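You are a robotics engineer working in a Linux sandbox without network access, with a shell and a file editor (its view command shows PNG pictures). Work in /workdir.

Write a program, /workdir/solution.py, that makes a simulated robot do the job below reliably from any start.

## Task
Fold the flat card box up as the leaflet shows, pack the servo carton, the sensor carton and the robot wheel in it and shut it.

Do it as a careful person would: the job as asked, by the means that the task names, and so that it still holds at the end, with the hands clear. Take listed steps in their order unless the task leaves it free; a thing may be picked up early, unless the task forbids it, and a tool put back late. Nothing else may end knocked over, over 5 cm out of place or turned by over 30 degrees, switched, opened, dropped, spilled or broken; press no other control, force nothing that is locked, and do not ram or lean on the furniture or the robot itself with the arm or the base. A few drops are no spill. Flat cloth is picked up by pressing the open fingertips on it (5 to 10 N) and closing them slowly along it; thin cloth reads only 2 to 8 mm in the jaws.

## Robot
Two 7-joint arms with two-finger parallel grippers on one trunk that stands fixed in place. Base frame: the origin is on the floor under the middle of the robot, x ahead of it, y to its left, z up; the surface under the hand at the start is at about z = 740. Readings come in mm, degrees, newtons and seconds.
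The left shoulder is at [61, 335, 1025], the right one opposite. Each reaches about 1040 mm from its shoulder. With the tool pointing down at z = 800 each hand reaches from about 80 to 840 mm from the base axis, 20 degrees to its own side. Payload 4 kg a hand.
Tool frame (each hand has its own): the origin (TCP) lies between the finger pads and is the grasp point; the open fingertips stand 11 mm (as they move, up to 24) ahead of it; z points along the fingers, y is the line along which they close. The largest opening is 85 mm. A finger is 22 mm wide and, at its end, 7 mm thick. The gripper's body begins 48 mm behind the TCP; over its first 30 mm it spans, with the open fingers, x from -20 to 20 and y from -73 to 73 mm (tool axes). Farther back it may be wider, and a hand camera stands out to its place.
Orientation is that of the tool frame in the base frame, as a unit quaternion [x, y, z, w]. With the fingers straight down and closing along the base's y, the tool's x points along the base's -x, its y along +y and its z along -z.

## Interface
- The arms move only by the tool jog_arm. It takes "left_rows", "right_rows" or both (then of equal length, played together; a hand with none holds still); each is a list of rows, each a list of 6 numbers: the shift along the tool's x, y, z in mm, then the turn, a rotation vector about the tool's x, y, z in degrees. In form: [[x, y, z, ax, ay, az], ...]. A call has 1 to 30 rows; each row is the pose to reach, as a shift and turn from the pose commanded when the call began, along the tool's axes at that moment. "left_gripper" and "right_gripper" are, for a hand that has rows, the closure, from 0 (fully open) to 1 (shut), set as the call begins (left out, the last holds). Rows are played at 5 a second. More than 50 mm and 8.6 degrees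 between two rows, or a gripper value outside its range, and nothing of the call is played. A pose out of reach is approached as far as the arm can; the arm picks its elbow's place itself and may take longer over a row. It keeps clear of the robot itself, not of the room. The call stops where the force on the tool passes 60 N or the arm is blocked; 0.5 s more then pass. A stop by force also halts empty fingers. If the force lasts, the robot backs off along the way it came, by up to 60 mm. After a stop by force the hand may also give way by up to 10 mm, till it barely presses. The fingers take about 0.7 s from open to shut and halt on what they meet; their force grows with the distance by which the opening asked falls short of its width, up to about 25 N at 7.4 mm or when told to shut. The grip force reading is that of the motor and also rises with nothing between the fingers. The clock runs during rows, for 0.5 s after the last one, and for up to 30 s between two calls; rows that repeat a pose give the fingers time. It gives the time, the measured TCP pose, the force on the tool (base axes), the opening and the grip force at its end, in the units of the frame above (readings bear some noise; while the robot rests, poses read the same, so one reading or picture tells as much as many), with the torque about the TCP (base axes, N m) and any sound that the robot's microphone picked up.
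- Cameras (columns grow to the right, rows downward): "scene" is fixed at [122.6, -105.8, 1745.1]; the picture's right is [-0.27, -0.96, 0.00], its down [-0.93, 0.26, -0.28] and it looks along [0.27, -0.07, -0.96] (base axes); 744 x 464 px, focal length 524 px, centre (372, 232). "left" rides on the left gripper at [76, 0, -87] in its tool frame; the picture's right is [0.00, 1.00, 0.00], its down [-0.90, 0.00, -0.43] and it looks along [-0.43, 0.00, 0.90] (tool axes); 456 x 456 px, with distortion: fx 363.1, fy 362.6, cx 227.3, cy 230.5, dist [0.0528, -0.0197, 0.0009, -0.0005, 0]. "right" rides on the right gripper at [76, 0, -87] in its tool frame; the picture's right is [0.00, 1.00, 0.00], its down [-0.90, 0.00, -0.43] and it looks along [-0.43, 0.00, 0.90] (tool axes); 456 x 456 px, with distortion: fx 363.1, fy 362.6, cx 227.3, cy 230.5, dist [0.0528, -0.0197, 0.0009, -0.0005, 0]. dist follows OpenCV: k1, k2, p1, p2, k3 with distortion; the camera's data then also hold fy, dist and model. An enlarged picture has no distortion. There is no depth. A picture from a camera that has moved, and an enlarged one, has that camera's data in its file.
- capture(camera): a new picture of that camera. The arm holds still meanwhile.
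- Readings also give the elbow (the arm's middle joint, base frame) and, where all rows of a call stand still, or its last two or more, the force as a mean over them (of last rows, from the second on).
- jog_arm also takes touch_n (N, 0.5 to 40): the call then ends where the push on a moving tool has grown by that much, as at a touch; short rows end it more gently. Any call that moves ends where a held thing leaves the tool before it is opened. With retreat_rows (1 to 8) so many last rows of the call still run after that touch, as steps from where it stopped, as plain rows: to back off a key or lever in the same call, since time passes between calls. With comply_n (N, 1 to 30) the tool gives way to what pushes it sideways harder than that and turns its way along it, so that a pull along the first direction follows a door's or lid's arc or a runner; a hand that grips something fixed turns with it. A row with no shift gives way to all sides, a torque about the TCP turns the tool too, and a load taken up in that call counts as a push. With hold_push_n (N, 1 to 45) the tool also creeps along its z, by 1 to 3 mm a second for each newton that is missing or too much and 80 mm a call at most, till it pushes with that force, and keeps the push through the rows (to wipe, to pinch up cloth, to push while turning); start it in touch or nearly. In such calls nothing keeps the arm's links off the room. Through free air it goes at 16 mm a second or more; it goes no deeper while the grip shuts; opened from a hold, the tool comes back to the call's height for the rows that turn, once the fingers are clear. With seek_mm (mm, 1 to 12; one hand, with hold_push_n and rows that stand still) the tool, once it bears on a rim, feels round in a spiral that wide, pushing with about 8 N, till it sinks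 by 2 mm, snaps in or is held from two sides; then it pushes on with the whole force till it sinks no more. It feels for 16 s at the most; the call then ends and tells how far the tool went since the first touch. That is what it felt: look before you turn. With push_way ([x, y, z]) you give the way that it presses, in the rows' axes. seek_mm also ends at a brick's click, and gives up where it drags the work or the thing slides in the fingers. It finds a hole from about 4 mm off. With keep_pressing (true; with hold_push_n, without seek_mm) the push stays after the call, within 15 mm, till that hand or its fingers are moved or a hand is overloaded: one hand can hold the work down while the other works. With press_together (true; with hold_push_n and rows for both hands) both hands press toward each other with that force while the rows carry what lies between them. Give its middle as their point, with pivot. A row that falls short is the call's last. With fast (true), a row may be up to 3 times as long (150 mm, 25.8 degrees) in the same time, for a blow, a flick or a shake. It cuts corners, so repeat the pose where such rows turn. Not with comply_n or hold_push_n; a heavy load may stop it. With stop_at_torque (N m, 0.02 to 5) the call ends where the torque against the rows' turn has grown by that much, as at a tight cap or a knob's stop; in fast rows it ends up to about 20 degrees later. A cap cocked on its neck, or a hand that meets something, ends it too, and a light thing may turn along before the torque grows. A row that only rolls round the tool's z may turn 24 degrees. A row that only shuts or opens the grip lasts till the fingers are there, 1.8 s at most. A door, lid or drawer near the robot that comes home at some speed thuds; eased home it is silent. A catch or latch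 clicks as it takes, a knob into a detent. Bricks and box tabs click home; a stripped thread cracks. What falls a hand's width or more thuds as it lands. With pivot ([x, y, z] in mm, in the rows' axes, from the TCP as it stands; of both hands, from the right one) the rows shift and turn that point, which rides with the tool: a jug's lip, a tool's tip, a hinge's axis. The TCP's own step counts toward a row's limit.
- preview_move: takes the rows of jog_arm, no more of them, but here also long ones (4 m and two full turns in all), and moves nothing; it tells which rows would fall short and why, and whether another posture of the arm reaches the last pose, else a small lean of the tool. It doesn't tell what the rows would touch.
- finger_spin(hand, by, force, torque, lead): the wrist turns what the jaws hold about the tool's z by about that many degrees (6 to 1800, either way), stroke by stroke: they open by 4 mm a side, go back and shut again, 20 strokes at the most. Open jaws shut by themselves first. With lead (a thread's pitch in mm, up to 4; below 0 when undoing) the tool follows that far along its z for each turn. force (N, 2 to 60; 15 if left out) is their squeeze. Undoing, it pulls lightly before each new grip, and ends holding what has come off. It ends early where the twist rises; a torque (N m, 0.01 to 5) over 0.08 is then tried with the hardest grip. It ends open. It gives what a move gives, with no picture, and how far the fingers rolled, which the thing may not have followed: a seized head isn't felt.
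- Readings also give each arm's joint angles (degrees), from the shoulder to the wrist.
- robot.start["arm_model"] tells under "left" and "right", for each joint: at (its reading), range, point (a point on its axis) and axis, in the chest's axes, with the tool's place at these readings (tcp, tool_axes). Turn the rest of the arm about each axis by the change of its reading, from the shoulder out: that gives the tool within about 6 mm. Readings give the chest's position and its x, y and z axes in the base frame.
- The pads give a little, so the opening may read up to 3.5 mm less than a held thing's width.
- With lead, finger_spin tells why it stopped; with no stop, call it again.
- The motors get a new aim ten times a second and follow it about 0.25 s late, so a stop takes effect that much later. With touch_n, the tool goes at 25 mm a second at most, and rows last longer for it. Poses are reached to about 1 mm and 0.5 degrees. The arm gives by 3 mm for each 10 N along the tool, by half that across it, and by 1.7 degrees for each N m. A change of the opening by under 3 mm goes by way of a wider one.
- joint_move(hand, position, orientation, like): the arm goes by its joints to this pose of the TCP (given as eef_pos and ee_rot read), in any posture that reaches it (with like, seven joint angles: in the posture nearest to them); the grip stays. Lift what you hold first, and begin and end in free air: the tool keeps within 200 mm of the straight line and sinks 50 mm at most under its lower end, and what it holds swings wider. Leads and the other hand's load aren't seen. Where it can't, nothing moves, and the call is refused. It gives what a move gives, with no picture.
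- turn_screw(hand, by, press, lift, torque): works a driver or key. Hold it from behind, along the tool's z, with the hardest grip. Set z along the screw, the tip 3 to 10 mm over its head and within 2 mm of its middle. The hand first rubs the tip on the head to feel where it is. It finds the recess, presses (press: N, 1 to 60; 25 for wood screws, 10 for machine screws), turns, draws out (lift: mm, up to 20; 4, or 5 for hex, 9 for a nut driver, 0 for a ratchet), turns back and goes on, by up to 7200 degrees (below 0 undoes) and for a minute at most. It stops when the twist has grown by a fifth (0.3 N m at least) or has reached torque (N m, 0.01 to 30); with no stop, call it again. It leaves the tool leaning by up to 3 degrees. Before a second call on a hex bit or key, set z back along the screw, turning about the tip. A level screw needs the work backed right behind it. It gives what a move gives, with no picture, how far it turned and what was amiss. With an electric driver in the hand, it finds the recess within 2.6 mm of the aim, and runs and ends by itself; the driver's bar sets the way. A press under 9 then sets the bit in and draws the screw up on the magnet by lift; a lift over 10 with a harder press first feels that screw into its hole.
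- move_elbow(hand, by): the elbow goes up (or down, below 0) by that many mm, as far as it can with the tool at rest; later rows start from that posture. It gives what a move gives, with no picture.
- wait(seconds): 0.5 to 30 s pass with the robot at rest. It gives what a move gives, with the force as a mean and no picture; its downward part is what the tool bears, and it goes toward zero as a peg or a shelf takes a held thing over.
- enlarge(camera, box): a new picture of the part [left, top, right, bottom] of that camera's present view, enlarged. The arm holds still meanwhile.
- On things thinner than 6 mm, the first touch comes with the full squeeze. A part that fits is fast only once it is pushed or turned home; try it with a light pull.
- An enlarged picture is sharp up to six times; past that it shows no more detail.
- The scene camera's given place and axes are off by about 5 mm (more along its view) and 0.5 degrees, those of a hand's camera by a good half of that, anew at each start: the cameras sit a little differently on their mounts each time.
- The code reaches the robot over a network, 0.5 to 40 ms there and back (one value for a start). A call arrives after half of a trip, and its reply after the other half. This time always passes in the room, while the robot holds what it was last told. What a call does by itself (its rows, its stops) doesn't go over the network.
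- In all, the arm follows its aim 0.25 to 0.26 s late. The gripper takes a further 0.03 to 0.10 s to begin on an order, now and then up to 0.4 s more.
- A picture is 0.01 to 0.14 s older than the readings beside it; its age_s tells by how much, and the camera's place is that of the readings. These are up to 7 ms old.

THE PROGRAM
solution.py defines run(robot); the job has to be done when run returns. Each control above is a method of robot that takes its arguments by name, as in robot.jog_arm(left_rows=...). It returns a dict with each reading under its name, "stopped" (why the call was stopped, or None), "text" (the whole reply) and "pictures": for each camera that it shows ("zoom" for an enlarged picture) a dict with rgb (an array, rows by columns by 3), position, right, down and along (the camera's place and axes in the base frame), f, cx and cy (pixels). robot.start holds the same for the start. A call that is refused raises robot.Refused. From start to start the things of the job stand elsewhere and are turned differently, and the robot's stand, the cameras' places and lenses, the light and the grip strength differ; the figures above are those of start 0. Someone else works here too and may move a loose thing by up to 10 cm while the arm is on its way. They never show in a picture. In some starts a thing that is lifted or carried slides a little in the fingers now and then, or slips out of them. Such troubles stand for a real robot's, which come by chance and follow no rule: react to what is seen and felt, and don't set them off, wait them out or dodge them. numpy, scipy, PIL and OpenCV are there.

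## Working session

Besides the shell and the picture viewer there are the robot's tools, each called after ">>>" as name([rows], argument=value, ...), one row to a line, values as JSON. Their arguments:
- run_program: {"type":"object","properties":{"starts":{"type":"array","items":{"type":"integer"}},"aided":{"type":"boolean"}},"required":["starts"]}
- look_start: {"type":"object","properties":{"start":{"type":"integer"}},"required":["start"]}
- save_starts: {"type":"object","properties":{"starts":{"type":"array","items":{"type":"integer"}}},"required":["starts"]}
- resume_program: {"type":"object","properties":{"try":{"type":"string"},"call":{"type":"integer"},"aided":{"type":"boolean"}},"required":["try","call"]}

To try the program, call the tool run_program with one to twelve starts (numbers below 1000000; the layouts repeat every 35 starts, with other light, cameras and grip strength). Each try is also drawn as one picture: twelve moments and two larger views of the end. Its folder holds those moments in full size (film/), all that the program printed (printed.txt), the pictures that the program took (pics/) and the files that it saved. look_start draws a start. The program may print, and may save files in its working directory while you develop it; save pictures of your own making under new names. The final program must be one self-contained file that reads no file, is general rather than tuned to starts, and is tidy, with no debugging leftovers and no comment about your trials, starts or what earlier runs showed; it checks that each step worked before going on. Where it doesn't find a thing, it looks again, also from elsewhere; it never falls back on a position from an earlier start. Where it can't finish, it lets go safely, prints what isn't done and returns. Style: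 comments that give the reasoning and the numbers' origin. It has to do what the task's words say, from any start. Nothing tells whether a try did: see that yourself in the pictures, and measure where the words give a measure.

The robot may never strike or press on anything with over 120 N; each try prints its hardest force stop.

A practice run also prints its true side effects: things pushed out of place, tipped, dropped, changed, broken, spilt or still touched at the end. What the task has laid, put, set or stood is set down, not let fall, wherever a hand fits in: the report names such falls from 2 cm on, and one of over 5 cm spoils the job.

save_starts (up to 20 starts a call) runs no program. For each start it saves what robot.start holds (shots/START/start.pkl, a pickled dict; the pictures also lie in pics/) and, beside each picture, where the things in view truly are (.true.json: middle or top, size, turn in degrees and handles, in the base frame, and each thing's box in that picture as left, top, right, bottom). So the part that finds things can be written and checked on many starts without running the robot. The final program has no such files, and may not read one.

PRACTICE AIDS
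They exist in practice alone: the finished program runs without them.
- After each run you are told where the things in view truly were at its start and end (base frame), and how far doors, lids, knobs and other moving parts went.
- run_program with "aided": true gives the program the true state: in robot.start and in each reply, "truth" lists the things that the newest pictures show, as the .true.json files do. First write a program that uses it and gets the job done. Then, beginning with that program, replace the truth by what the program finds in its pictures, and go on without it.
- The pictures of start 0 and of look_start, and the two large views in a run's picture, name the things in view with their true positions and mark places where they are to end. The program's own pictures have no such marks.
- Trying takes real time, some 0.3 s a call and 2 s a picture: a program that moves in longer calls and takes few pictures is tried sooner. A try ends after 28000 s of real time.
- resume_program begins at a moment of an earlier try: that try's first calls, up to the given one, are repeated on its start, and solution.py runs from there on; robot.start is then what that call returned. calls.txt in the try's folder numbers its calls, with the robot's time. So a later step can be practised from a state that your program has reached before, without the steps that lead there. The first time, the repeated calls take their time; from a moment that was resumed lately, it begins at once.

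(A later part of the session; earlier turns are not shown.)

```bash
cd /workdir; ls -R runs/003_start0; cat runs/003_start0/calls.txt; python3 -c "
import json
for n in range(35):
  for c in ('scene','left','right'):
    t=json.load(open(f'shots/{n}/pics/000_{c}.true.json'))['things']
    for x in t:
        if x['name']=='box leaflet': print(n,c,x)
" | head -50
```

```text
runs/003_start0:
calls.txt
film
film.png
pics
printed.txt
solution.py

runs/003_start0/film:
00_0s.png
01_0s.png
02_0s.png
03_0s.png
04_0s.png
05_0s.png
06_0s.png
07_0s.png
08_0s.png
09_0s.png
10_0s.png
11_0s.png

runs/003_start0/pics:
000_left.json
000_left.png
000_right.json
000_right.png
000_scene.json
000_scene.png
001_zoom.json
001_zoom.png
002_zoom.json
002_zoom.png
003_zoom.json
003_zoom.png
1 0.0 s enlarge
2 0.1 s enlarge
3 0.1 s enlarge
1 scene {'name': 'box leaflet', 'centre': [721.0, -331.0, 873.0], 'size': [420.0, 193.0, 265.0], 'yaw': -86.0, 'tilt': 0, 'foot_top_z': [740.0, 1005.0], 'box': [426, 24, 744, 253]}
1 left {'name': 'box leaflet', 'centre': [721.0, -331.0, 873.0], 'size': [420.0, 193.0, 265.0], 'yaw': -86.0, 'tilt': 0, 'foot_top_z': [740.0, 1005.0], 'box': [-7, 280, 102, 404]}
1 right {'name': 'box leaflet', 'centre': [721.0, -331.0, 873.0], 'size': [420.0, 193.0, 265.0], 'yaw': -86.0, 'tilt': 0, 'foot_top_z': [740.0, 1005.0], 'box': [11, 248, 462, 466]}
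2 scene {'name': 'box leaflet', 'centre': [697.0, -174.0, 873.0], 'size': [420.0, 193.0, 265.0], 'yaw': -86.0, 'tilt': 0, 'foot_top_z': [740.0, 1005.0], 'box': [298, 0, 523, 134]}
2 left {'name': 'box leaflet', 'centre': [697.0, -174.0, 873.0], 'size': [420.0, 193.0, 265.0], 'yaw': -86.0, 'tilt': 0, 'foot_top_z': [740.0, 1005.0], 'box': [-8, 196, 163, 466]}
2 right {'name': 'box leaflet', 'centre': [697.0, -174.0, 873.0], 'size': [420.0, 193.0, 265.0], 'yaw': -86.0, 'tilt': 0, 'foot_top_z': [740.0, 1005.0], 'box': [71, 227, 462, 466]}
3 scene {'name': 'box leaflet', 'centre': [738.0, -193.0, 873.0], 'size': [420.0, 193.0, 265.0], 'yaw': -88.0, 'tilt': 0, 'foot_top_z': [740.0, 1005.0], 'box': [407, 91, 653, 361]}
3 left {'name': 'box leaflet', 'centre': [738.0, -193.0, 873.0], 'size': [420.0, 193.0, 265.0], 'yaw': -88.0, 'tilt': 0, 'foot_top_z': [740.0, 1005.0], 'box': [-7, 280, 27, 369]}
3 right {'name': 'box leaflet', 'centre': [738.0, -193.0, 873.0], 'size': [420.0, 193.0, 265.0], 'yaw': -88.0, 'tilt': 0, 'foot_top_z': [740.0, 1005.0], 'box': [-8, 268, 315, 466]}
4 scene {'name': 'box leaflet', 'centre': [746.0, -185.0, 873.0], 'size': [420.0, 193.0, 265.0], 'yaw': -100.0, 'tilt': 0, 'foot_top_z': [740.0, 1005.0], 'box': [132, 0, 352, 196]}
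4 left {'name': 'box leaflet', 'centre': [746.0, -185.0, 873.0], 'size': [420.0, 193.0, 265.0], 'yaw': -100.0, 'tilt': 0, 'foot_top_z': [740.0, 1005.0], 'box': [-8, 292, 172, 466]}
4 right {'name': 'box leaflet', 'centre': [746.0, -185.0, 873.0], 'size': [420.0, 193.0, 265.0], 'yaw': -100.0, 'tilt': 0, 'foot_top_z': [740.0, 1005.0], 'box': [82, 248, 462, 466]}
8 scene {'name': 'box leaflet', 'centre': [720.0, -66.0, 873.0], 'size': [420.0, 193.0, 265.0], 'yaw': -91.0, 'tilt': 0, 'foot_top_z': [740.0, 1005.0], 'box': [109, 0, 335, 227]}
8 left {'name': 'box leaflet', 'centre': [720.0, -66.0, 873.0], 'size': [420.0, 193.0, 265.0], 'yaw': -91.0, 'tilt': 0, 'foot_top_z': [740.0, 1005.0], 'box': [-8, 233, 208, 466]}
8 right {'name': 'box leaflet', 'centre': [720.0, -66.0, 873.0], 'size': [420.0, 193.0, 265.0], 'yaw': -91.0, 'tilt': 0, 'foot_top_z': [740.0, 1005.0], 'box': [191, 255, 462, 466]}
10 scene {'name': 'box leaflet', 'centre': [704.0, -106.0, 873.0], 'size': [420.0, 193.0, 265.0], 'yaw': -90.0, 'tilt': 0, 'foot_top_z': [740.0, 1005.0], 'box': [168, 0, 417, 172]}
10 left {'name': 'box leaflet', 'centre': [704.0, -106.0, 873.0], 'size': [420.0, 193.0, 265.0], 'yaw': -90.0, 'tilt': 0, 'foot_top_z': [740.0, 1005.0], 'box': [-8, 247, 175, 466]}
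10 right {'name': 'box leaflet', 'centre': [704.0, -106.0, 873.0], 'size': [420.0, 193.0, 265.0], 'yaw': -90.0, 'tilt': 0, 'foot_top_z': [740.0, 1005.0], 'box': [140, 231, 462, 466]}
11 scene {'name': 'box leaflet', 'centre': [751.0, -271.0, 873.0], 'size': [420.0, 193.0, 265.0], 'yaw': -93.0, 'tilt': 0, 'foot_top_z': [740.0, 1005.0], 'box': [214, 0, 400, 195]}
11 left {'name': 'box leaflet', 'centre': [751.0, -271.0, 873.0], 'size': [420.0, 193.0, 265.0], 'yaw': -93.0, 'tilt': 0, 'foot_top_z': [740.0, 1005.0], 'box': [-7, 276, 31, 390]}
11 right {'name': 'box leaflet', 'centre': [751.0, -271.0, 873.0], 'size': [420.0, 193.0, 265.0], 'yaw': -93.0, 'tilt': 0, 'foot_top_z': [740.0, 1005.0], 'box': [47, 270, 462, 466]}
12 scene {'name': 'box leaflet', 'centre': [729.0, -201.0, 873.0], 'size': [420.0, 193.0, 265.0], 'yaw': -102.0, 'tilt': 0, 'foot_top_z': [740.0, 1005.0], 'box': [452, 147, 597, 324]}
12 left {'name': 'box leaflet', 'centre': [729.0, -201.0, 873.0], 'size': [420.0, 193.0, 265.0], 'yaw': -102.0, 'tilt': 0, 'foot_top_z': [740.0, 1005.0], 'box': [-7, 312, 9, 374]}
12 right {'name': 'box leaflet', 'centre': [729.0, -201.0, 873.0], 'size': [420.0, 193.0, 265.0], 'yaw': -102.0, 'tilt': 0, 'foot_top_z': [740.0, 1005.0], 'box': [-8, 294, 276, 466]}
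14 scene {'name': 'box leaflet', 'centre': [708.0, -274.0, 873.0], 'size': [420.0, 193.0, 265.0], 'yaw': -92.0, 'tilt': 0, 'foot_top_z': [740.0, 1005.0], 'box': [257, 0, 485, 194]}
14 left {'name': 'box leaflet', 'centre': [708.0, -274.0, 873.0], 'size': [420.0, 193.0, 265.0], 'yaw': -92.0, 'tilt': 0, 'foot_top_z': [740.0, 1005.0], 'box': [-7, 314, 6, 369]}
14 right {'name': 'box leaflet', 'centre': [708.0, -274.0, 873.0], 'size': [420.0, 193.0, 265.0], 'yaw': -92.0, 'tilt': 0, 'foot_top_z': [740.0, 1005.0], 'box': [-8, 240, 412, 466]}
16 scene {'name': 'box leaflet', 'centre': [700.0, -286.0, 873.0], 'size': [420.0, 193.0, 265.0], 'yaw': -92.0, 'tilt': 0, 'foot_top_z': [740.0, 1005.0], 'box': [325, 0, 522, 121]}
16 left {'name': 'box leaflet', 'centre': [700.0, -286.0, 873.0], 'size': [420.0, 193.0, 265.0], 'yaw': -92.0, 'tilt': 0, 'foot_top_z': [740.0, 1005.0], 'box': [-7, 231, 43, 366]}
16 right {'name': 'box leaflet', 'centre': [700.0, -286.0, 873.0], 'size': [420.0, 193.0, 265.0], 'yaw': -92.0, 'tilt': 0, 'foot_top_z': [740.0, 1005.0], 'box': [51, 213, 462, 466]}
17 scene {'name': 'box leaflet', 'centre': [713.0, -240.0, 873.0], 'size': [420.0, 193.0, 265.0], 'yaw': -88.0, 'tilt': 0, 'foot_top_z': [740.0, 1005.0], 'box': [395, 9, 648, 296]}
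17 left {'name': 'box leaflet', 'centre': [713.0, -240.0, 873.0], 'size': [420.0, 193.0, 265.0], 'yaw': -88.0, 'tilt': 0, 'foot_top_z': [740.0, 1005.0], 'box': [-8, 267, 114, 466]}
17 right {'name': 'box leaflet', 'centre': [713.0, -240.0, 873.0], 'size': [420.0, 193.0, 265.0], 'yaw': -88.0, 'tilt': 0, 'foot_top_z': [740.0, 1005.0], 'box': [-8, 227, 414, 466]}
18 scene {'name': 'box leaflet', 'centre': [732.0, -207.0, 873.0], 'size': [420.0, 193.0, 265.0], 'yaw': -100.0, 'tilt': 0, 'foot_top_z': [740.0, 1005.0], 'box': [288, 0, 506, 105]}
18 left {'name': 'box leaflet', 'centre': [732.0, -207.0, 873.0], 'size': [420.0, 193.0, 265.0], 'yaw': -100.0, 'tilt': 0, 'foot_top_z': [740.0, 1005.0], 'box': [-7, 283, 46, 378]}
18 right {'name': 'box leaflet', 'centre': [732.0, -207.0, 873.0], 'size': [420.0, 193.0, 265.0], 'yaw': -100.0, 'tilt': 0, 'foot_top_z': [740.0, 1005.0], 'box': [13, 228, 425, 466]}
20 scene {'name': 'box leaflet', 'centre': [768.0, -292.0, 873.0], 'size': [420.0, 193.0, 265.0], 'yaw': -85.0, 'tilt': 0, 'foot_top_z': [740.0, 1005.0], 'box': [314, 0, 557, 125]}
20 left {'name': 'box leaflet', 'centre': [768.0, -292.0, 873.0], 'size': [420.0, 193.0, 265.0], 'yaw': -85.0, 'tilt': 0, 'foot_top_z': [740.0, 1005.0], 'box': [-7, 249, 110, 380]}
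20 right {'name': 'box leaflet', 'centre': [768.0, -292.0, 873.0], 'size': [420.0, 193.0, 265.0], 'yaw': -85.0, 'tilt': 0, 'foot_top_z': [740.0, 1005.0], 'box': [62, 286, 426, 465]}
21 scene {'name': 'box leaflet', 'centre': [722.0, -146.0, 873.0], 'size': [420.0, 193.0, 265.0], 'yaw': -93.0, 'tilt': 0, 'foot_top_z': [740.0, 1005.0], 'box': [315, 0, 516, 127]}
21 left {'name': 'box leaflet', 'centre': [722.0, -146.0, 873.0], 'size': [420.0, 193.0, 265.0], 'yaw': -93.0, 'tilt': 0, 'foot_top_z': [740.0, 1005.0], 'box': [-7, 289, 71, 413]}
21 right {'name': 'box leaflet', 'centre': [722.0, -146.0, 873.0], 'size': [420.0, 193.0, 265.0], 'yaw': -93.0, 'tilt': 0, 'foot_top_z': [740.0, 1005.0], 'box': [-8, 253, 368, 466]}
22 scene {'name': 'box leaflet', 'centre': [701.0, -165.0, 873.0], 'size': [420.0, 193.0, 265.0], 'yaw': -99.0, 'tilt': 0, 'foot_top_z': [740.0, 1005.0], 'box': [320, 42, 515, 177]}
22 left {'name': 'box leaflet', 'centre': [701.0, -165.0, 873.0], 'size': [420.0, 193.0, 265.0], 'yaw': -99.0, 'tilt': 0, 'foot_top_z': [740.0, 1005.0], 'box': [-6, 251, 69, 356]}
22 right {'name': 'box leaflet', 'centre': [701.0, -165.0, 873.0], 'size': [420.0, 193.0, 265.0], 'yaw': -99.0, 'tilt': 0, 'foot_top_z': [740.0, 1005.0], 'box': [19, 248, 410, 465]}
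24 scene {'name': 'box leaflet', 'centre': [755.0, -167.0, 873.0], 'size': [420.0, 193.0, 265.0], 'yaw': -93.0, 'tilt': 0, 'foot_top_z': [740.0, 1005.0], 'box': [151, 0, 347, 217]}
24 left {'name': 'box leaflet', 'centre': [755.0, -167.0, 873.0], 'size': [420.0, 193.0, 265.0], 'yaw': -93.0, 'tilt': 0, 'foot_top_z': [740.0, 1005.0], 'box': [-7, 291, 102, 413]}
24 right {'name': 'box leaflet', 'centre': [755.0, -167.0, 873.0], 'size': [420.0, 193.0, 265.0], 'yaw': -93.0, 'tilt': 0, 'foot_top_z': [740.0, 1005.0], 'box': [74, 268, 462, 466]}
29 scene {'name': 'box leaflet', 'centre': [724.0, -170.0, 873.0], 'size': [420.0, 193.0, 265.0], 'yaw': -90.0, 'tilt': 0, 'foot_top_z': [740.0, 1005.0], 'box': [270, 0, 539, 168]}
29 left {'name': 'box leaflet', 'centre': [724.0, -170.0, 873.0], 'size': [420.0, 193.0, 265.0], 'yaw': -90.0, 'tilt': 0, 'foot_top_z': [740.0, 1005.0], 'box': [-8, 290, 131, 466]}
```

View /workdir/runs/003_start0/film.png

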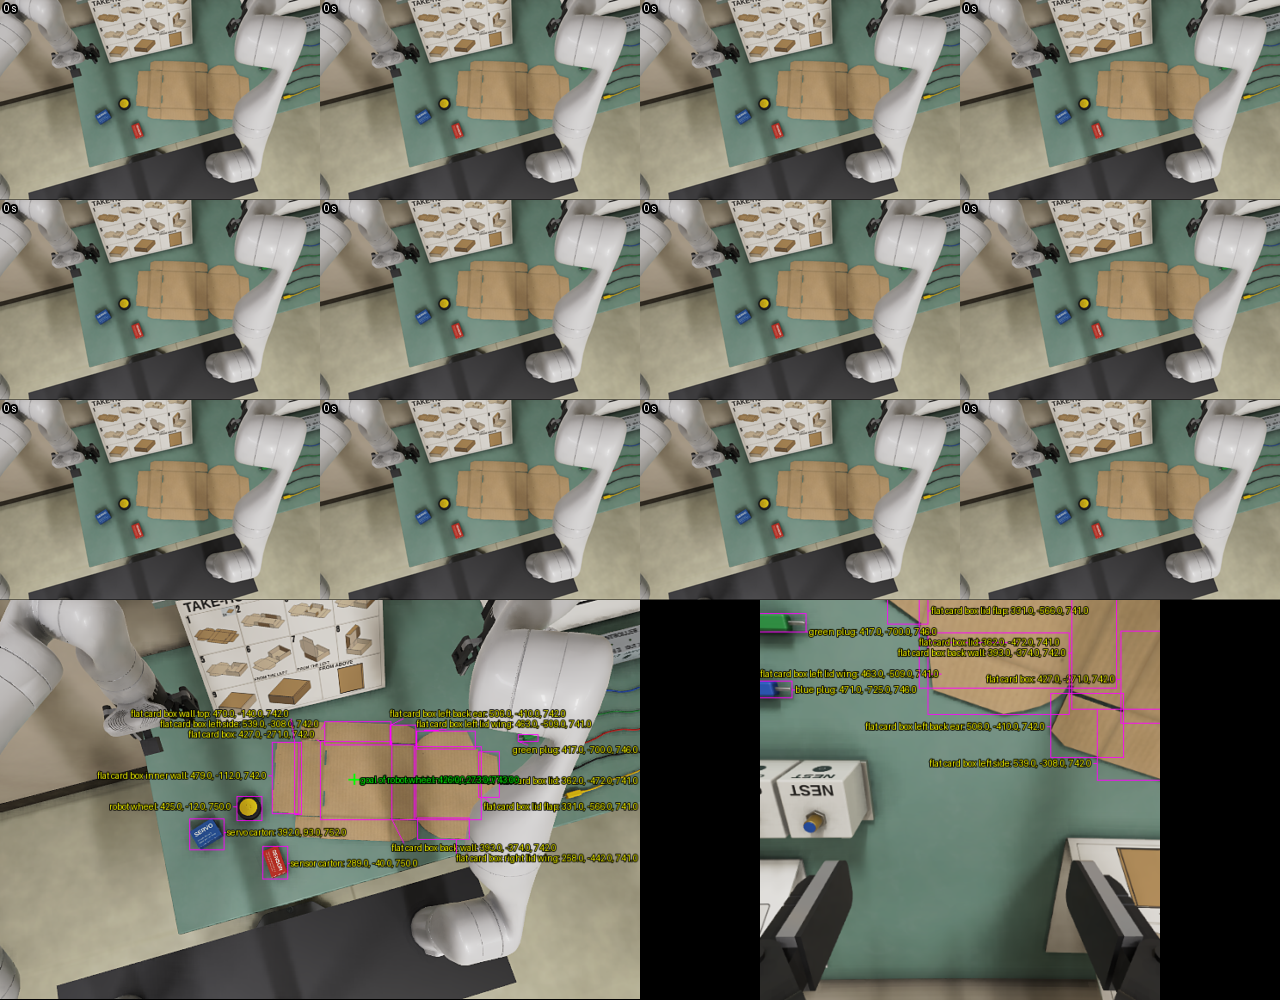

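```bash
cd /workdir; cat > solution.py <<'E'
import numpy as np, cv2
from PIL import Image
def run(robot):
    # mosaic of leaflet at 6x
    W=np.zeros((464*6,744*6,3),np.uint8)
    for y in range(91,361,70):
        for x in range(400,660,115):
            r=robot.enlarge(camera="scene", box=[x,y,x+124,y+77])
            z=r['pictures']['zoom']; s=z['f']/robot.start['pictures']['scene']['f']
            S=robot.start['pictures']['scene']
            M=np.array([[6/s,0,6*S['cx']-z['cx']*6/s],[0,6/s,6*S['cy']-z['cy']*6/s]])
            w=cv2.warpAffine(z['rgb'],M,(744*6,464*6)); m=cv2.warpAffine(np.ones(z['rgb'].shape[:2],np.uint8),M,(744*6,464*6),flags=cv2.INTER_NEAREST)
            m=cv2.erode(m,np.ones((5,5),np.uint8))
            W[m>0]=w[m>0]
    Image.fromarray(W).save('mosaic.png')
E
```

```text
(no output)
```

>>> run_program(starts=[3])

```text
start 3: the program crashed; ended at 0 s after 3 calls; force stops 0; side effects: none; picture: runs/004_start3/film.png
truly, at the start (base frame, mm): flat card box middle [402.0, -114.0, 742.0], turned -161.0 degrees; servo carton middle [314.0, 248.0, 752.0], turned 93.0 degrees; flat card box inside top [403.0, -115.0, 743.0], turned -161.0 degrees; sensor carton middle [501.0, 254.0, 750.0], turned -107.0 degrees; robot wheel middle [549.0, 145.0, 750.0], turned -102.0 degrees; flat card box left side middle [514.0, -76.0, 742.0], turned to -0.0 degrees (shut 90.0, open 0.0); flat card box left front ear middle [480.0, 26.0, 742.0], turned to -0.0 degrees (shut 90.0, open 0.0); flat card box front wall middle [368.0, -11.0, 742.0], turned to 0.0 degrees (shut 90.0, open 0.0); flat card box wall top middle [358.0, 17.0, 742.0], turned to -0.0 degrees (shut 90.0, open 0.0); flat card box left back ear middle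 [549.0, -178.0, 742.0], turned to -0.0 degrees (shut 90.0, open 0.0); flat card box back wall middle [437.0, -216.0, 742.0], turned to -0.1 degrees (shut 90.0, open 0.0); flat card box inner wall middle [349.0, 45.0, 742.0], turned to 0.0 degrees (shut 90.0, open 0.0); flat card box right side middle [291.0, -152.0, 742.0], turned to -0.0 degrees (shut 90.0, open 0.0); flat card box right front ear middle [256.0, -50.0, 742.0], turned to -0.0 degrees (shut 90.0, open 0.0); box leaflet middle [738.0, -193.0, 873.0], turned -88.0 degrees; flat card box right back ear middle [325.0, -254.0, 742.0], turned to -0.0 degrees (shut 90.0, open 0.0)
truly, at the end (base frame, mm): flat card box middle [402.0, -114.0, 742.0], turned -161.0 degrees; servo carton middle [314.0, 248.0, 752.0], turned 93.0 degrees; flat card box inside top [403.0, -115.0, 743.0], turned -161.0 degrees; sensor carton middle [501.0, 254.0, 750.0], turned -107.0 degrees; robot wheel middle [549.0, 145.0, 750.0], turned -102.0 degrees; flat card box left side middle [514.0, -76.0, 742.0], turned to -0.0 degrees (shut 90.0, open 0.0); flat card box left front ear middle [480.0, 26.0, 742.0], turned to -0.0 degrees (shut 90.0, open 0.0); flat card box front wall middle [368.0, -11.0, 742.0], turned to 0.0 degrees (shut 90.0, open 0.0); flat card box wall top middle [358.0, 17.0, 742.0], turned to -0.0 degrees (shut 90.0, open 0.0); flat card box left back ear middle [549.0, -178.0, 742.0], turned to -0.0 degrees (shut 90.0, open 0.0); flat card box back wall middle [437.0, -216.0, 742.0], turned to -0.1 degrees (shut 90.0, open 0.0); flat card box inner wall middle [349.0, 45.0, 742.0], turned to 0.0 degrees (shut 90.0, open 0.0); flat card box right side middle [291.0, -152.0, 742.0], turned to -0.0 degrees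 (shut 90.0, open 0.0); flat card box right front ear middle [256.0, -50.0, 742.0], turned to -0.0 degrees (shut 90.0, open 0.0); box leaflet middle [738.0, -193.0, 873.0], turned -88.0 degrees; flat card box right back ear middle [325.0, -254.0, 742.0], turned to -0.0 degrees (shut 90.0, open 0.0)
truly, parts that move: flat card box left side turns from 90 (shut) to 0 (open) degrees: -0 at the start, -0 to -0 on the way, -0 at the end; flat card box left front ear turns from 90 (shut) to 0 (open) degrees: -0 at the start, -0 to -0 on the way, -0 at the end; flat card box front wall turns from 90 (shut) to 0 (open) degrees: 0 at the start, 0 to 0 on the way, 0 at the end; flat card box wall top turns from 90 (shut) to 0 (open) degrees: -0 at the start, -0 to -0 on the way, -0 at the end; flat card box left back ear turns from 90 (shut) to 0 (open) degrees: -0 at the start, -0 to -0 on the way, -0 at the end; flat card box back wall turns from 90 (shut) to 0 (open) degrees: -0.1 at the start, -0.1 to -0.1 on the way, -0.1 at the end; flat card box inner wall turns from 90 (shut) to 0 (open) degrees: 0 at the start, 0 to 0 on the way, 0 at the end; flat card box right side turns from 90 (shut) to 0 (open) degrees: -0 at the start, -0 to -0 on the way, -0 at the end
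Traceback (most recent call last):
  File "solution.py", line 8, in run
    r=robot.enlarge(camera="scene", box=[x,y,x+124,y+77])
Refused: 754 is not a number from 0 to 744
```

```bash
cd /workdir; sed -i 's/range(400,660,115)/range(400,600,115)/; s/x+124,y+77/x+124,y+77/' solution.py; sed -i 's/range(400,600,115)/(400,480,560)/' solution.py; cat solution.py | head -8
```

```text
import numpy as np, cv2
from PIL import Image
def run(robot):
    # mosaic of leaflet at 6x
    W=np.zeros((464*6,744*6,3),np.uint8)
    for y in range(91,361,70):
        for x in (400,480,560):
            r=robot.enlarge(camera="scene", box=[x,y,x+124,y+77])
```

>>> run_program(starts=[3], aided=true)

```text
start 3: the program ran to its end; ended at 1 s after 12 calls; force stops 0; side effects: none; picture: runs/005_start3/film.png
truly, at the start (base frame, mm): flat card box middle [402.0, -114.0, 742.0], turned -161.0 degrees; servo carton middle [314.0, 248.0, 752.0], turned 93.0 degrees; flat card box inside top [403.0, -115.0, 743.0], turned -161.0 degrees; sensor carton middle [501.0, 254.0, 750.0], turned -107.0 degrees; robot wheel middle [549.0, 145.0, 750.0], turned -102.0 degrees; flat card box left side middle [514.0, -76.0, 742.0], turned to -0.0 degrees (shut 90.0, open 0.0); flat card box left front ear middle [480.0, 26.0, 742.0], turned to -0.0 degrees (shut 90.0, open 0.0); flat card box front wall middle [368.0, -11.0, 742.0], turned to 0.0 degrees (shut 90.0, open 0.0); flat card box wall top middle [358.0, 17.0, 742.0], turned to -0.0 degrees (shut 90.0, open 0.0); flat card box left back ear middle [549.0, -178.0, 742.0], turned to -0.0 degrees (shut 90.0, open 0.0); flat card box back wall middle [437.0, -216.0, 742.0], turned to -0.1 degrees (shut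 90.0, open 0.0); flat card box inner wall middle [349.0, 45.0, 742.0], turned to 0.0 degrees (shut 90.0, open 0.0); flat card box right side middle [291.0, -152.0, 742.0], turned to -0.0 degrees (shut 90.0, open 0.0); flat card box right front ear middle [256.0, -50.0, 742.0], turned to -0.0 degrees (shut 90.0, open 0.0); box leaflet middle [738.0, -193.0, 873.0], turned -88.0 degrees; flat card box right back ear middle [325.0, -254.0, 742.0], turned to -0.0 degrees (shut 90.0, open 0.0)
truly, at the end (base frame, mm): flat card box middle [402.0, -114.0, 742.0], turned -161.0 degrees; servo carton middle [314.0, 248.0, 752.0], turned 93.0 degrees; flat card box inside top [403.0, -115.0, 743.0], turned -161.0 degrees; sensor carton middle [501.0, 254.0, 750.0], turned -107.0 degrees; robot wheel middle [549.0, 145.0, 750.0], turned -102.0 degrees; flat card box left side middle [514.0, -76.0, 742.0], turned to -0.0 degrees (shut 90.0, open 0.0); flat card box left front ear middle [480.0, 26.0, 742.0], turned to -0.0 degrees (shut 90.0, open 0.0); flat card box front wall middle [368.0, -11.0, 742.0], turned to 0.0 degrees (shut 90.0, open 0.0); flat card box wall top middle [358.0, 17.0, 742.0], turned to -0.0 degrees (shut 90.0, open 0.0); flat card box left back ear middle [549.0, -178.0, 742.0], turned to -0.0 degrees (shut 90.0, open 0.0); flat card box back wall middle [437.0, -216.0, 742.0], turned to -0.1 degrees (shut 90.0, open 0.0); flat card box inner wall middle [349.0, 45.0, 742.0], turned to 0.0 degrees (shut 90.0, open 0.0); flat card box right side middle [291.0, -152.0, 742.0], turned to -0.0 degrees (shut 90.0, open 0.0); flat card box right front ear middle [256.0, -50.0, 742.0], turned to -0.0 degrees (shut 90.0, open 0.0); box leaflet middle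 [738.0, -193.0, 873.0], turned -88.0 degrees; flat card box right back ear middle [325.0, -254.0, 742.0], turned to -0.0 degrees (shut 90.0, open 0.0)
truly, parts that move: flat card box left side turns from 90 (shut) to 0 (open) degrees: -0 at the start, -0 to -0 on the way, -0 at the end; flat card box left front ear turns from 90 (shut) to 0 (open) degrees: -0 at the start, -0 to -0 on the way, -0 at the end; flat card box front wall turns from 90 (shut) to 0 (open) degrees: 0 at the start, 0 to 0 on the way, 0 at the end; flat card box wall top turns from 90 (shut) to 0 (open) degrees: -0 at the start, -0 to -0 on the way, -0 at the end; flat card box left back ear turns from 90 (shut) to 0 (open) degrees: -0 at the start, -0 to -0 on the way, -0 at the end; flat card box back wall turns from 90 (shut) to 0 (open) degrees: -0.1 at the start, -0.1 to -0.1 on the way, -0.1 at the end; flat card box inner wall turns from 90 (shut) to 0 (open) degrees: 0 at the start, 0 to 0 on the way, 0 at the end; flat card box right side turns from 90 (shut) to 0 (open) degrees: -0 at the start, -0 to -0 on the way, -0 at the end
```

```bash
cd /workdir; ls runs/005_start3; python3 -c "
import cv2,numpy as np,glob
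f=glob.glob('runs/005_start3/**/mosaic.png',recursive=True) or ['mosaic.png']
m=cv2.imread(f[0])
src=np.float32([[477,89],[652,203],[537,360],[408,224]])*6
dst=np.float32([[0,0],[1800,0],[1800,1300],[0,1300]])
w=cv2.warpPerspective(m,cv2.getPerspectiveTransform(src,dst),(1800,1300),flags=cv2.INTER_CUBIC)
w=np.clip(w*1.4,0,255).astype(np.uint8)
cv2.imwrite('w/leaf.png',w)
"
```

```text
calls.txt
film
film.png
mosaic.png
pics
printed.txt
solution.py
```

View /workdir/w/leaf.png

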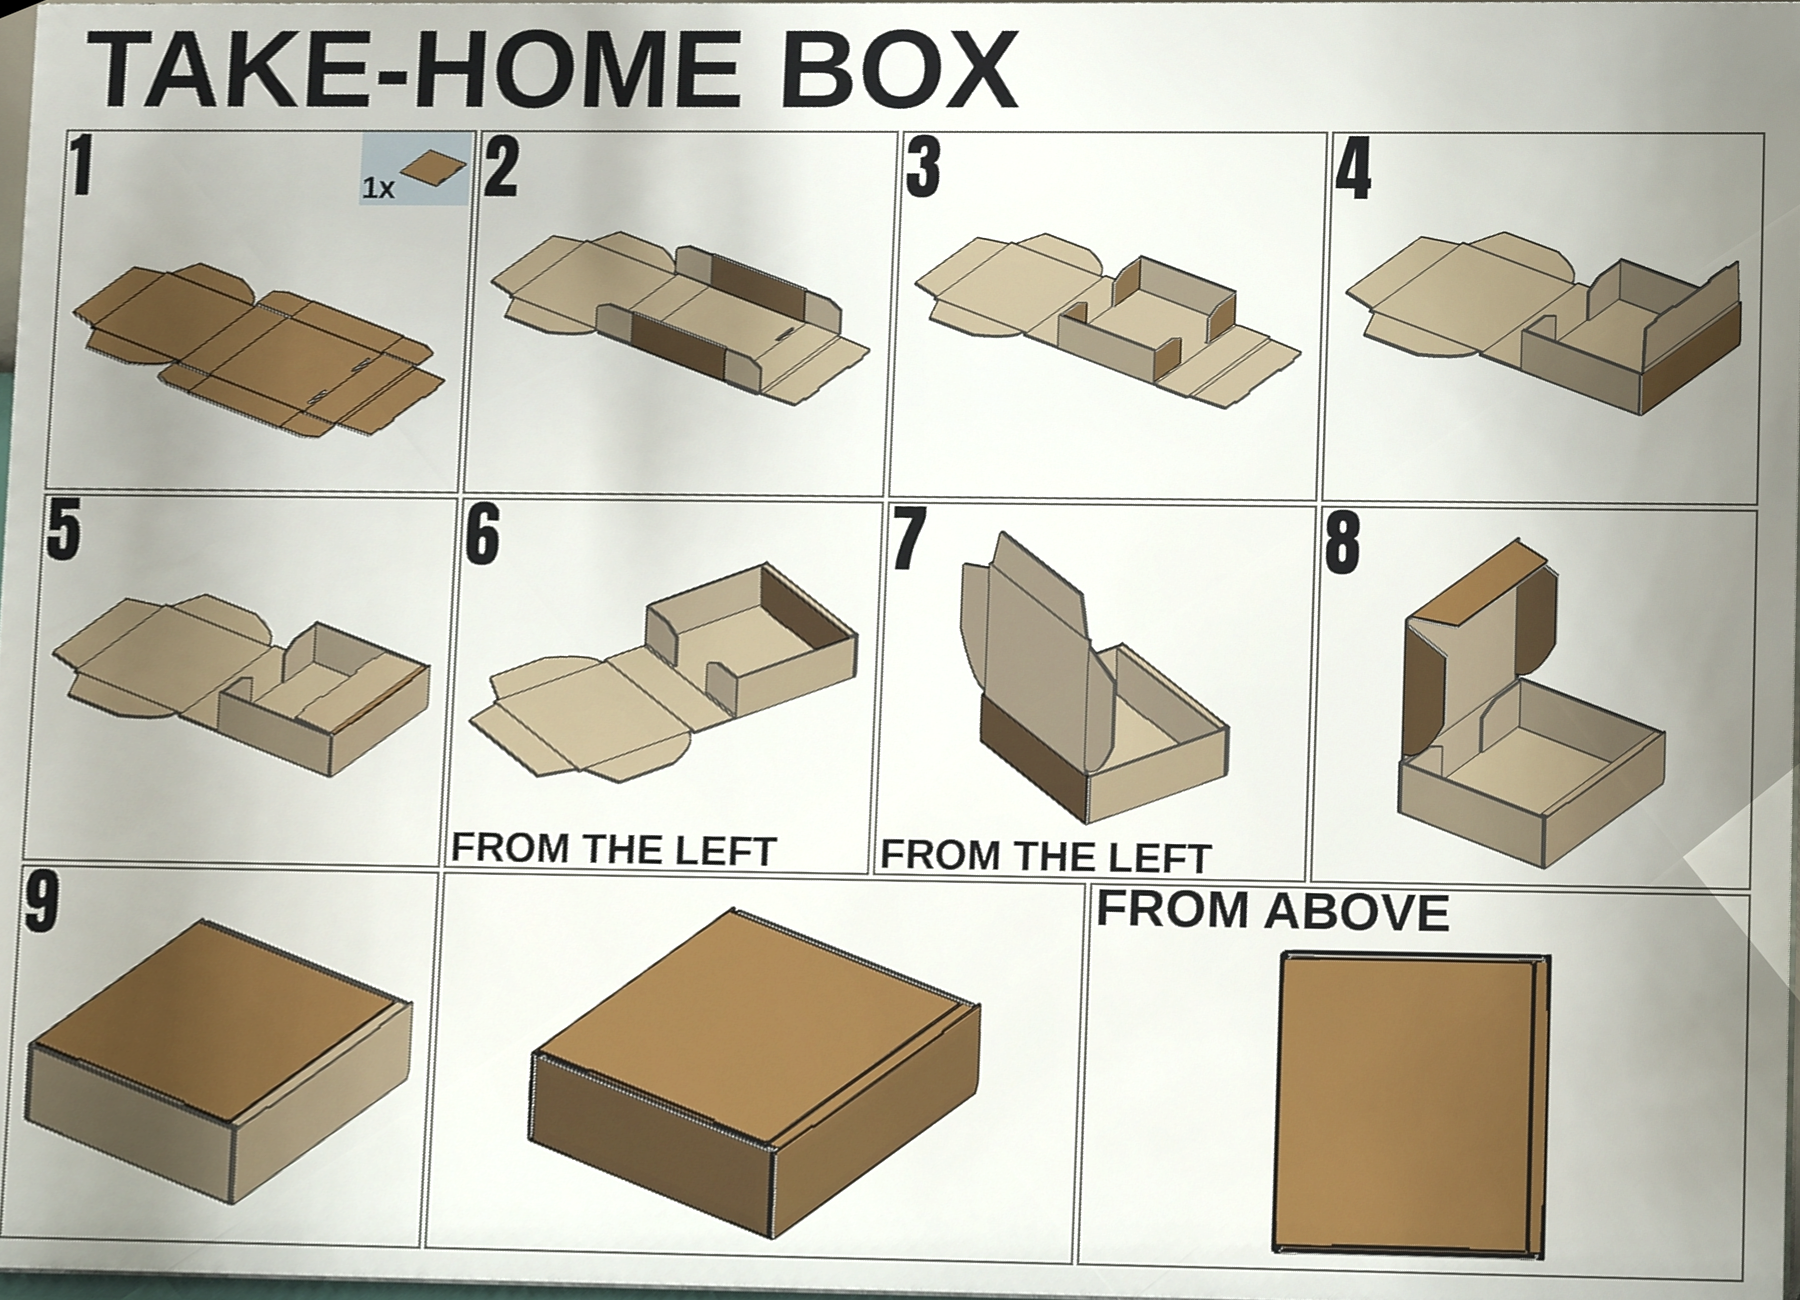

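```bash
cd /workdir; cat > solution.py <<'E'
import numpy as np, cv2, pickle
from PIL import Image
def run(robot):
    S=robot.start['pictures']['scene']
    pics=[]
    for y in range(120,330,66):
        for x in range(295,560,90):
            r=robot.enlarge(camera="scene", box=[x,y,x+124,y+77])
            pics.append(r['pictures']['zoom'])
    pickle.dump((pics,robot.start['truth']),open('z.pkl','wb'))
E
python3 -c "
import json,numpy as np
acc={}
for n in range(35):
  d={}
  for c in ('scene','left','right'):
    for x in json.load(open(f'shots/{n}/pics/000_{c}.true.json'))['things']: d[x['name']]=x
  b=d['flat card box']
  # yaw from parts
  ps=[(k,v) for k,v in d.items() if k.startswith('flat card box ') and 'axis' in v]
  a=np.radians(b['yaw']); R=np.array([[np.cos(a),np.sin(a),0],[-np.sin(a),np.cos(a),0],[0,0,1]])
  c=np.array(b['centre']);c[2]=740
  for k,v in ps:
    acc.setdefault(k,[]).append(np.r_[R@(np.array(v['centre'])-c),R@(np.array(v['pivot'])-c),R@np.array(v['axis']),R@(np.array(v.get('handles',[v['centre']])[0])-c)])
  if 'flat card box inside' in d: acc.setdefault('inside',[]).append(R@(np.array(d['flat card box inside']['top'])-c))
np.set_printoptions(precision=1,suppress=True,linewidth=200)
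for k,v in acc.items(): print(k[14:] or k,len(v),np.mean(v,0), np.std(v,0).max())
print(set(tuple(x['size']) for n in range(35) for x in json.load(open(f'shots/{n}/pics/000_scene.true.json'))['things'] if x['name'] in ('servo carton','sensor carton','robot wheel','flat card box inside')))
for n in (15,27,33,34,21):
  for x in json.load(open(f'shots/{n}/pics/000_scene.true.json'))['things']:
    if x['name'] in ('servo carton','sensor carton','robot wheel'): print(n,x)
"
```

```text
left lid wing 26 [-107.6  214.6    1.   -87.1  211.4    1.     0.     1.     0.  -124.1  227.1    1.1] 1.1958492049798652
left back ear 33 [-118.   107.5    1.5 -118.8   78.2    1.5    1.    -0.     0.  -107.5  130.3    1.5] 0.7829648969769326
lid 31 [ -0.2 211.2   1.   -0.1 134.5   1.    1.    0.    0.   -0.2 211.2   1. ] 1.1673854433741226
lid flap 11 [  0.1 309.7   1.    0.3 287.5   1.5   1.   -0.    0.    0.3 324.6   1. ] 1.6920740581335776
back wall 35 [ -0.1 108.3   1.5  -0.1  81.6   1.5   1.    0.    0.   -0.1 108.3   1.5] 0.6596803354687788
inner wall 22 [   0.1 -167.6    1.5   -0.  -141.4    1.5   -1.    -0.     0.     0.1 -185.8    1.5] 1.1828224139070966
left side 34 [-118.1   -0.     1.4  -91.5    0.     1.4    0.     1.     0.  -118.1   -0.     1.4] 0.7753668302300809
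wall top 28 [   0.1 -138.2    1.4    0.2 -134.6    1.4   -1.    -0.     0.     0.1 -138.2    1.4] 0.9640973154458471
right lid wing 13 [107.5 214.6   1.   87.2 211.2   1.   -0.   -1.    0.  124.  227.1   1. ] 1.106950858679473
inside 35 [0.1 1.7 3. ] 0.4521496841080151
left front ear 27 [-117.9 -107.8    1.4 -118.7  -78.3    1.4   -1.    -0.     0.  -107.4 -130.3    1.5] 0.8725777158839882
front wall 32 [   0.2 -108.3    1.4    0.1  -81.6    1.5   -1.    -0.     0.     0.2 -108.3    1.4] 0.8409390789672095
right side 28 [118.2   0.1   1.5  91.5  -0.    1.5  -0.   -1.    0.  118.2   0.1   1.5] 0.7438201399125912
right back ear 26 [118.  107.6   1.5 118.7  78.2   1.5   1.    0.    0.  113.7 130.3   1.5] 0.8856077027915598
right front ear 14 [ 118.3 -107.4    1.6  118.8  -77.9    1.6   -1.    -0.     0.   114.  -130.1    1.5] 0.8452520024210632
{(58.0, 44.0, 24.0), (62.0, 36.0, 20.0), (55.0, 55.0, 20.0), (156.0, 126.0)}
15 {'name': 'servo carton', 'centre': [654.0, 74.0, 752.0], 'size': [58.0, 44.0, 24.0], 'yaw': -39.0, 'tilt': 0, 'foot_top_z': [740.0, 764.0], 'box': [258, 254, 288, 291]}
15 {'name': 'sensor carton', 'centre': [523.0, 106.0, 753.0], 'size': [62.0, 36.0, 20.0], 'yaw': 178.0, 'tilt': 0, 'foot_top_z': [743.0, 763.0], 'box': [299, 304, 338, 340]}
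15 {'name': 'robot wheel', 'centre': [644.0, 184.0, 750.0], 'size': [55.0, 55.0, 20.0], 'yaw': -118.0, 'tilt': 0, 'foot_top_z': [740.0, 760.0], 'box': [226, 307, 257, 337]}
27 {'name': 'servo carton', 'centre': [646.0, 36.0, 752.0], 'size': [58.0, 44.0, 24.0], 'yaw': 117.0, 'tilt': 0, 'foot_top_z': [740.0, 764.0], 'box': [395, 184, 428, 210]}
27 {'name': 'sensor carton', 'centre': [341.0, 87.0, 752.0], 'size': [62.0, 36.0, 20.0], 'yaw': -117.0, 'tilt': 7, 'foot_top_z': [740.0, 764.0], 'box': [255, 197, 282, 221]}
27 {'name': 'robot wheel', 'centre': [406.0, 222.0, 750.0], 'size': [55.0, 55.0, 20.0], 'yaw': 90.0, 'tilt': 0, 'foot_top_z': [740.0, 760.0], 'box': [275, 163, 299, 182]}
33 {'name': 'servo carton', 'centre': [349.0, -13.0, 752.0], 'size': [58.0, 44.0, 24.0], 'yaw': -33.0, 'tilt': 0, 'foot_top_z': [740.0, 764.0], 'box': [276, 177, 311, 207]}
33 {'name': 'sensor carton', 'centre': [517.0, 64.0, 753.0], 'size': [62.0, 36.0, 20.0], 'yaw': -95.0, 'tilt': 0, 'foot_top_z': [743.0, 763.0], 'box': [370, 162, 398, 197]}
33 {'name': 'robot wheel', 'centre': [620.0, 176.0, 750.0], 'size': [55.0, 55.0, 20.0], 'yaw': -18.0, 'tilt': 0, 'foot_top_z': [740.0, 760.0], 'box': [433, 137, 460, 163]}
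34 {'name': 'servo carton', 'centre': [387.0, 64.0, 754.0], 'size': [58.0, 44.0, 24.0], 'yaw': 84.0, 'tilt': 3, 'foot_top_z': [740.0, 767.0], 'box': [350, 335, 384, 371]}
34 {'name': 'sensor carton', 'centre': [622.0, 131.0, 750.0], 'size': [62.0, 36.0, 20.0], 'yaw': 95.0, 'tilt': 0, 'foot_top_z': [740.0, 760.0], 'box': [255, 291, 281, 324]}
34 {'name': 'robot wheel', 'centre': [596.0, 33.0, 753.0], 'size': [55.0, 55.0, 20.0], 'yaw': 44.0, 'tilt': 7, 'foot_top_z': [738.0, 768.0], 'box': [291, 270, 317, 295]}
21 {'name': 'servo carton', 'centre': [278.0, 245.0, 752.0], 'size': [58.0, 44.0, 24.0], 'yaw': 92.0, 'tilt': 0, 'foot_top_z': [740.0, 764.0], 'box': [267, 271, 299, 299]}
21 {'name': 'sensor carton', 'centre': [542.0, -19.0, 750.0], 'size': [62.0, 36.0, 20.0], 'yaw': -10.0, 'tilt': 0, 'foot_top_z': [740.0, 760.0], 'box': [370, 140, 386, 168]}
21 {'name': 'robot wheel', 'centre': [503.0, 182.0, 750.0], 'size': [55.0, 55.0, 20.0], 'yaw': -135.0, 'tilt': 0, 'foot_top_z': [740.0, 760.0], 'box': [283, 172, 308, 197]}
```

>>> run_program(starts=[10], aided=true)

```text
start 10: the program ran to its end; ended at 1 s after 12 calls; force stops 0; side effects: none; picture: runs/006_start10/film.png
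truly, at the start (base frame, mm): flat card box middle [328.0, -124.0, 741.0], turned 179.0 degrees; servo carton middle [391.0, 182.0, 752.0], turned 35.0 degrees; flat card box inside top [328.0, -125.0, 743.0], turned 179.0 degrees; sensor carton middle [552.0, -3.0, 750.0], turned 104.0 degrees; robot wheel middle [482.0, 86.0, 750.0], turned -23.0 degrees; flat card box left front ear middle [448.0, -19.0, 741.0], turned to -0.0 degrees (shut 90.0, open 0.0); flat card box inner wall middle [332.0, 44.0, 741.0], turned to -0.0 degrees (shut 90.0, open 0.0); flat card box left back ear middle [444.0, -234.0, 741.0], turned to 0.0 degrees (shut 90.0, open 0.0); flat card box wall top middle [331.0, 15.0, 741.0], turned to -0.0 degrees (shut 90.0, open 0.0); flat card box left lid wing middle [431.0, -340.0, 741.0], turned to 0.0 degrees (shut 90.0, open 0.0); flat card box left side middle [446.0, -126.0, 741.0], turned to 0.0 degrees (shut 90.0, open 0.0); box leaflet middle [704.0, -106.0, 873.0], turned -90.0 degrees; flat card box front wall middle [330.0, -15.0, 741.0], turned to -0.0 degrees (shut 90.0, open 0.0); flat card box back wall middle [326.0, -232.0, 741.0], turned to -0.0 degrees (shut 90.0, open 0.0); flat card box lid middle [324.0, -335.0, 741.0], turned to 0.0 degrees (shut 90.0, open 0.0); flat card box lid flap middle [322.0, -433.0, 741.0], turned to 0.0 degrees (shut 90.0, open 0.0)
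truly, at the end (base frame, mm): flat card box middle [328.0, -124.0, 741.0], turned 179.0 degrees; servo carton middle [391.0, 182.0, 752.0], turned 35.0 degrees; flat card box inside top [328.0, -125.0, 743.0], turned 179.0 degrees; sensor carton middle [552.0, -3.0, 750.0], turned 104.0 degrees; robot wheel middle [482.0, 86.0, 750.0], turned -23.0 degrees; flat card box left front ear middle [448.0, -19.0, 741.0], turned to -0.0 degrees (shut 90.0, open 0.0); flat card box inner wall middle [332.0, 44.0, 741.0], turned to -0.0 degrees (shut 90.0, open 0.0); flat card box left back ear middle [444.0, -234.0, 741.0], turned to 0.0 degrees (shut 90.0, open 0.0); flat card box wall top middle [331.0, 15.0, 741.0], turned to -0.0 degrees (shut 90.0, open 0.0); flat card box left lid wing middle [431.0, -340.0, 741.0], turned to 0.0 degrees (shut 90.0, open 0.0); flat card box left side middle [446.0, -126.0, 741.0], turned to 0.0 degrees (shut 90.0, open 0.0); box leaflet middle [704.0, -106.0, 873.0], turned -90.0 degrees; flat card box front wall middle [330.0, -15.0, 741.0], turned to -0.0 degrees (shut 90.0, open 0.0); flat card box back wall middle [326.0, -232.0, 741.0], turned to -0.0 degrees (shut 90.0, open 0.0); flat card box lid middle [324.0, -335.0, 741.0], turned to 0.0 degrees (shut 90.0, open 0.0); flat card box lid flap middle [322.0, -433.0, 741.0], turned to 0.0 degrees (shut 90.0, open 0.0)
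truly, parts that move: flat card box left front ear turns from 90 (shut) to 0 (open) degrees: -0 at the start, -0 to -0 on the way, -0 at the end; flat card box inner wall turns from 90 (shut) to 0 (open) degrees: -0 at the start, -0 to -0 on the way, -0 at the end; flat card box left back ear turns from 90 (shut) to 0 (open) degrees: 0 at the start, 0 to 0 on the way, 0 at the end; flat card box wall top turns from 90 (shut) to 0 (open) degrees: -0 at the start, -0 to -0 on the way, -0 at the end; flat card box left lid wing turns from 90 (shut) to 0 (open) degrees: 0 at the start, 0 to 0 on the way, 0 at the end; flat card box left side turns from 90 (shut) to 0 (open) degrees: 0 at the start, 0 to 0 on the way, 0 at the end; flat card box front wall turns from 90 (shut) to 0 (open) degrees: -0 at the start, -0 to -0 on the way, -0 at the end; flat card box back wall turns from 90 (shut) to 0 (open) degrees: -0 at the start, -0 to -0 on the way, -0 at the end
```

```bash
cd /workdir; cat > w/ortho.py <<'E'
import cv2,numpy as np,pickle
pics,truth=pickle.load(open('runs/006_start10/z.pkl','rb'))
a=np.radians(178.7); c=np.array([328,-124,743.])
ex=np.array([np.cos(a),np.sin(a),0]); ey=np.array([-np.sin(a),np.cos(a),0])
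s=3.2
Y,X=np.meshgrid(np.arange(-220,350,1/s),np.arange(-165,165,1/s))
P=c+X[...,None]*ex+Y[...,None]*ey
W=np.zeros(X.shape+(3,),np.uint8)
for p in pics:
    d=P-p['position']; z=d@p['along']; u=(d@p['right'])/z*p['f']+p['cx']; v=(d@p['down'])/z*p['f']+p['cy']
    m=(u>3)&(u<740)&(v>3)&(v<460)
    w=cv2.remap(p['rgb'],u.astype(np.float32),v.astype(np.float32),cv2.INTER_LINEAR); W[m]=w[m]
W=cv2.cvtColor(W,cv2.COLOR_RGB2BGR)
cv2.imwrite('w/ortho_raw.png',W)
for y in range(-220,350,20):
    cv2.line(W,(int((y+220)*s),0),(int((y+220)*s),12),(255,255,255),1); cv2.putText(W,str(y),(int((y+220)*s)-12,26),0,0.4,(255,255,255))
for x in range(-160,165,20):
    cv2.line(W,(0,int((x+165)*s)),(12,int((x+165)*s)),(255,255,255),1); cv2.putText(W,str(x),(14,int((x+165)*s)+4),0,0.4,(255,255,255))
cv2.imwrite('w/ortho.png',W)
E
python3 w/ortho.py
```

```text
(no output)
```

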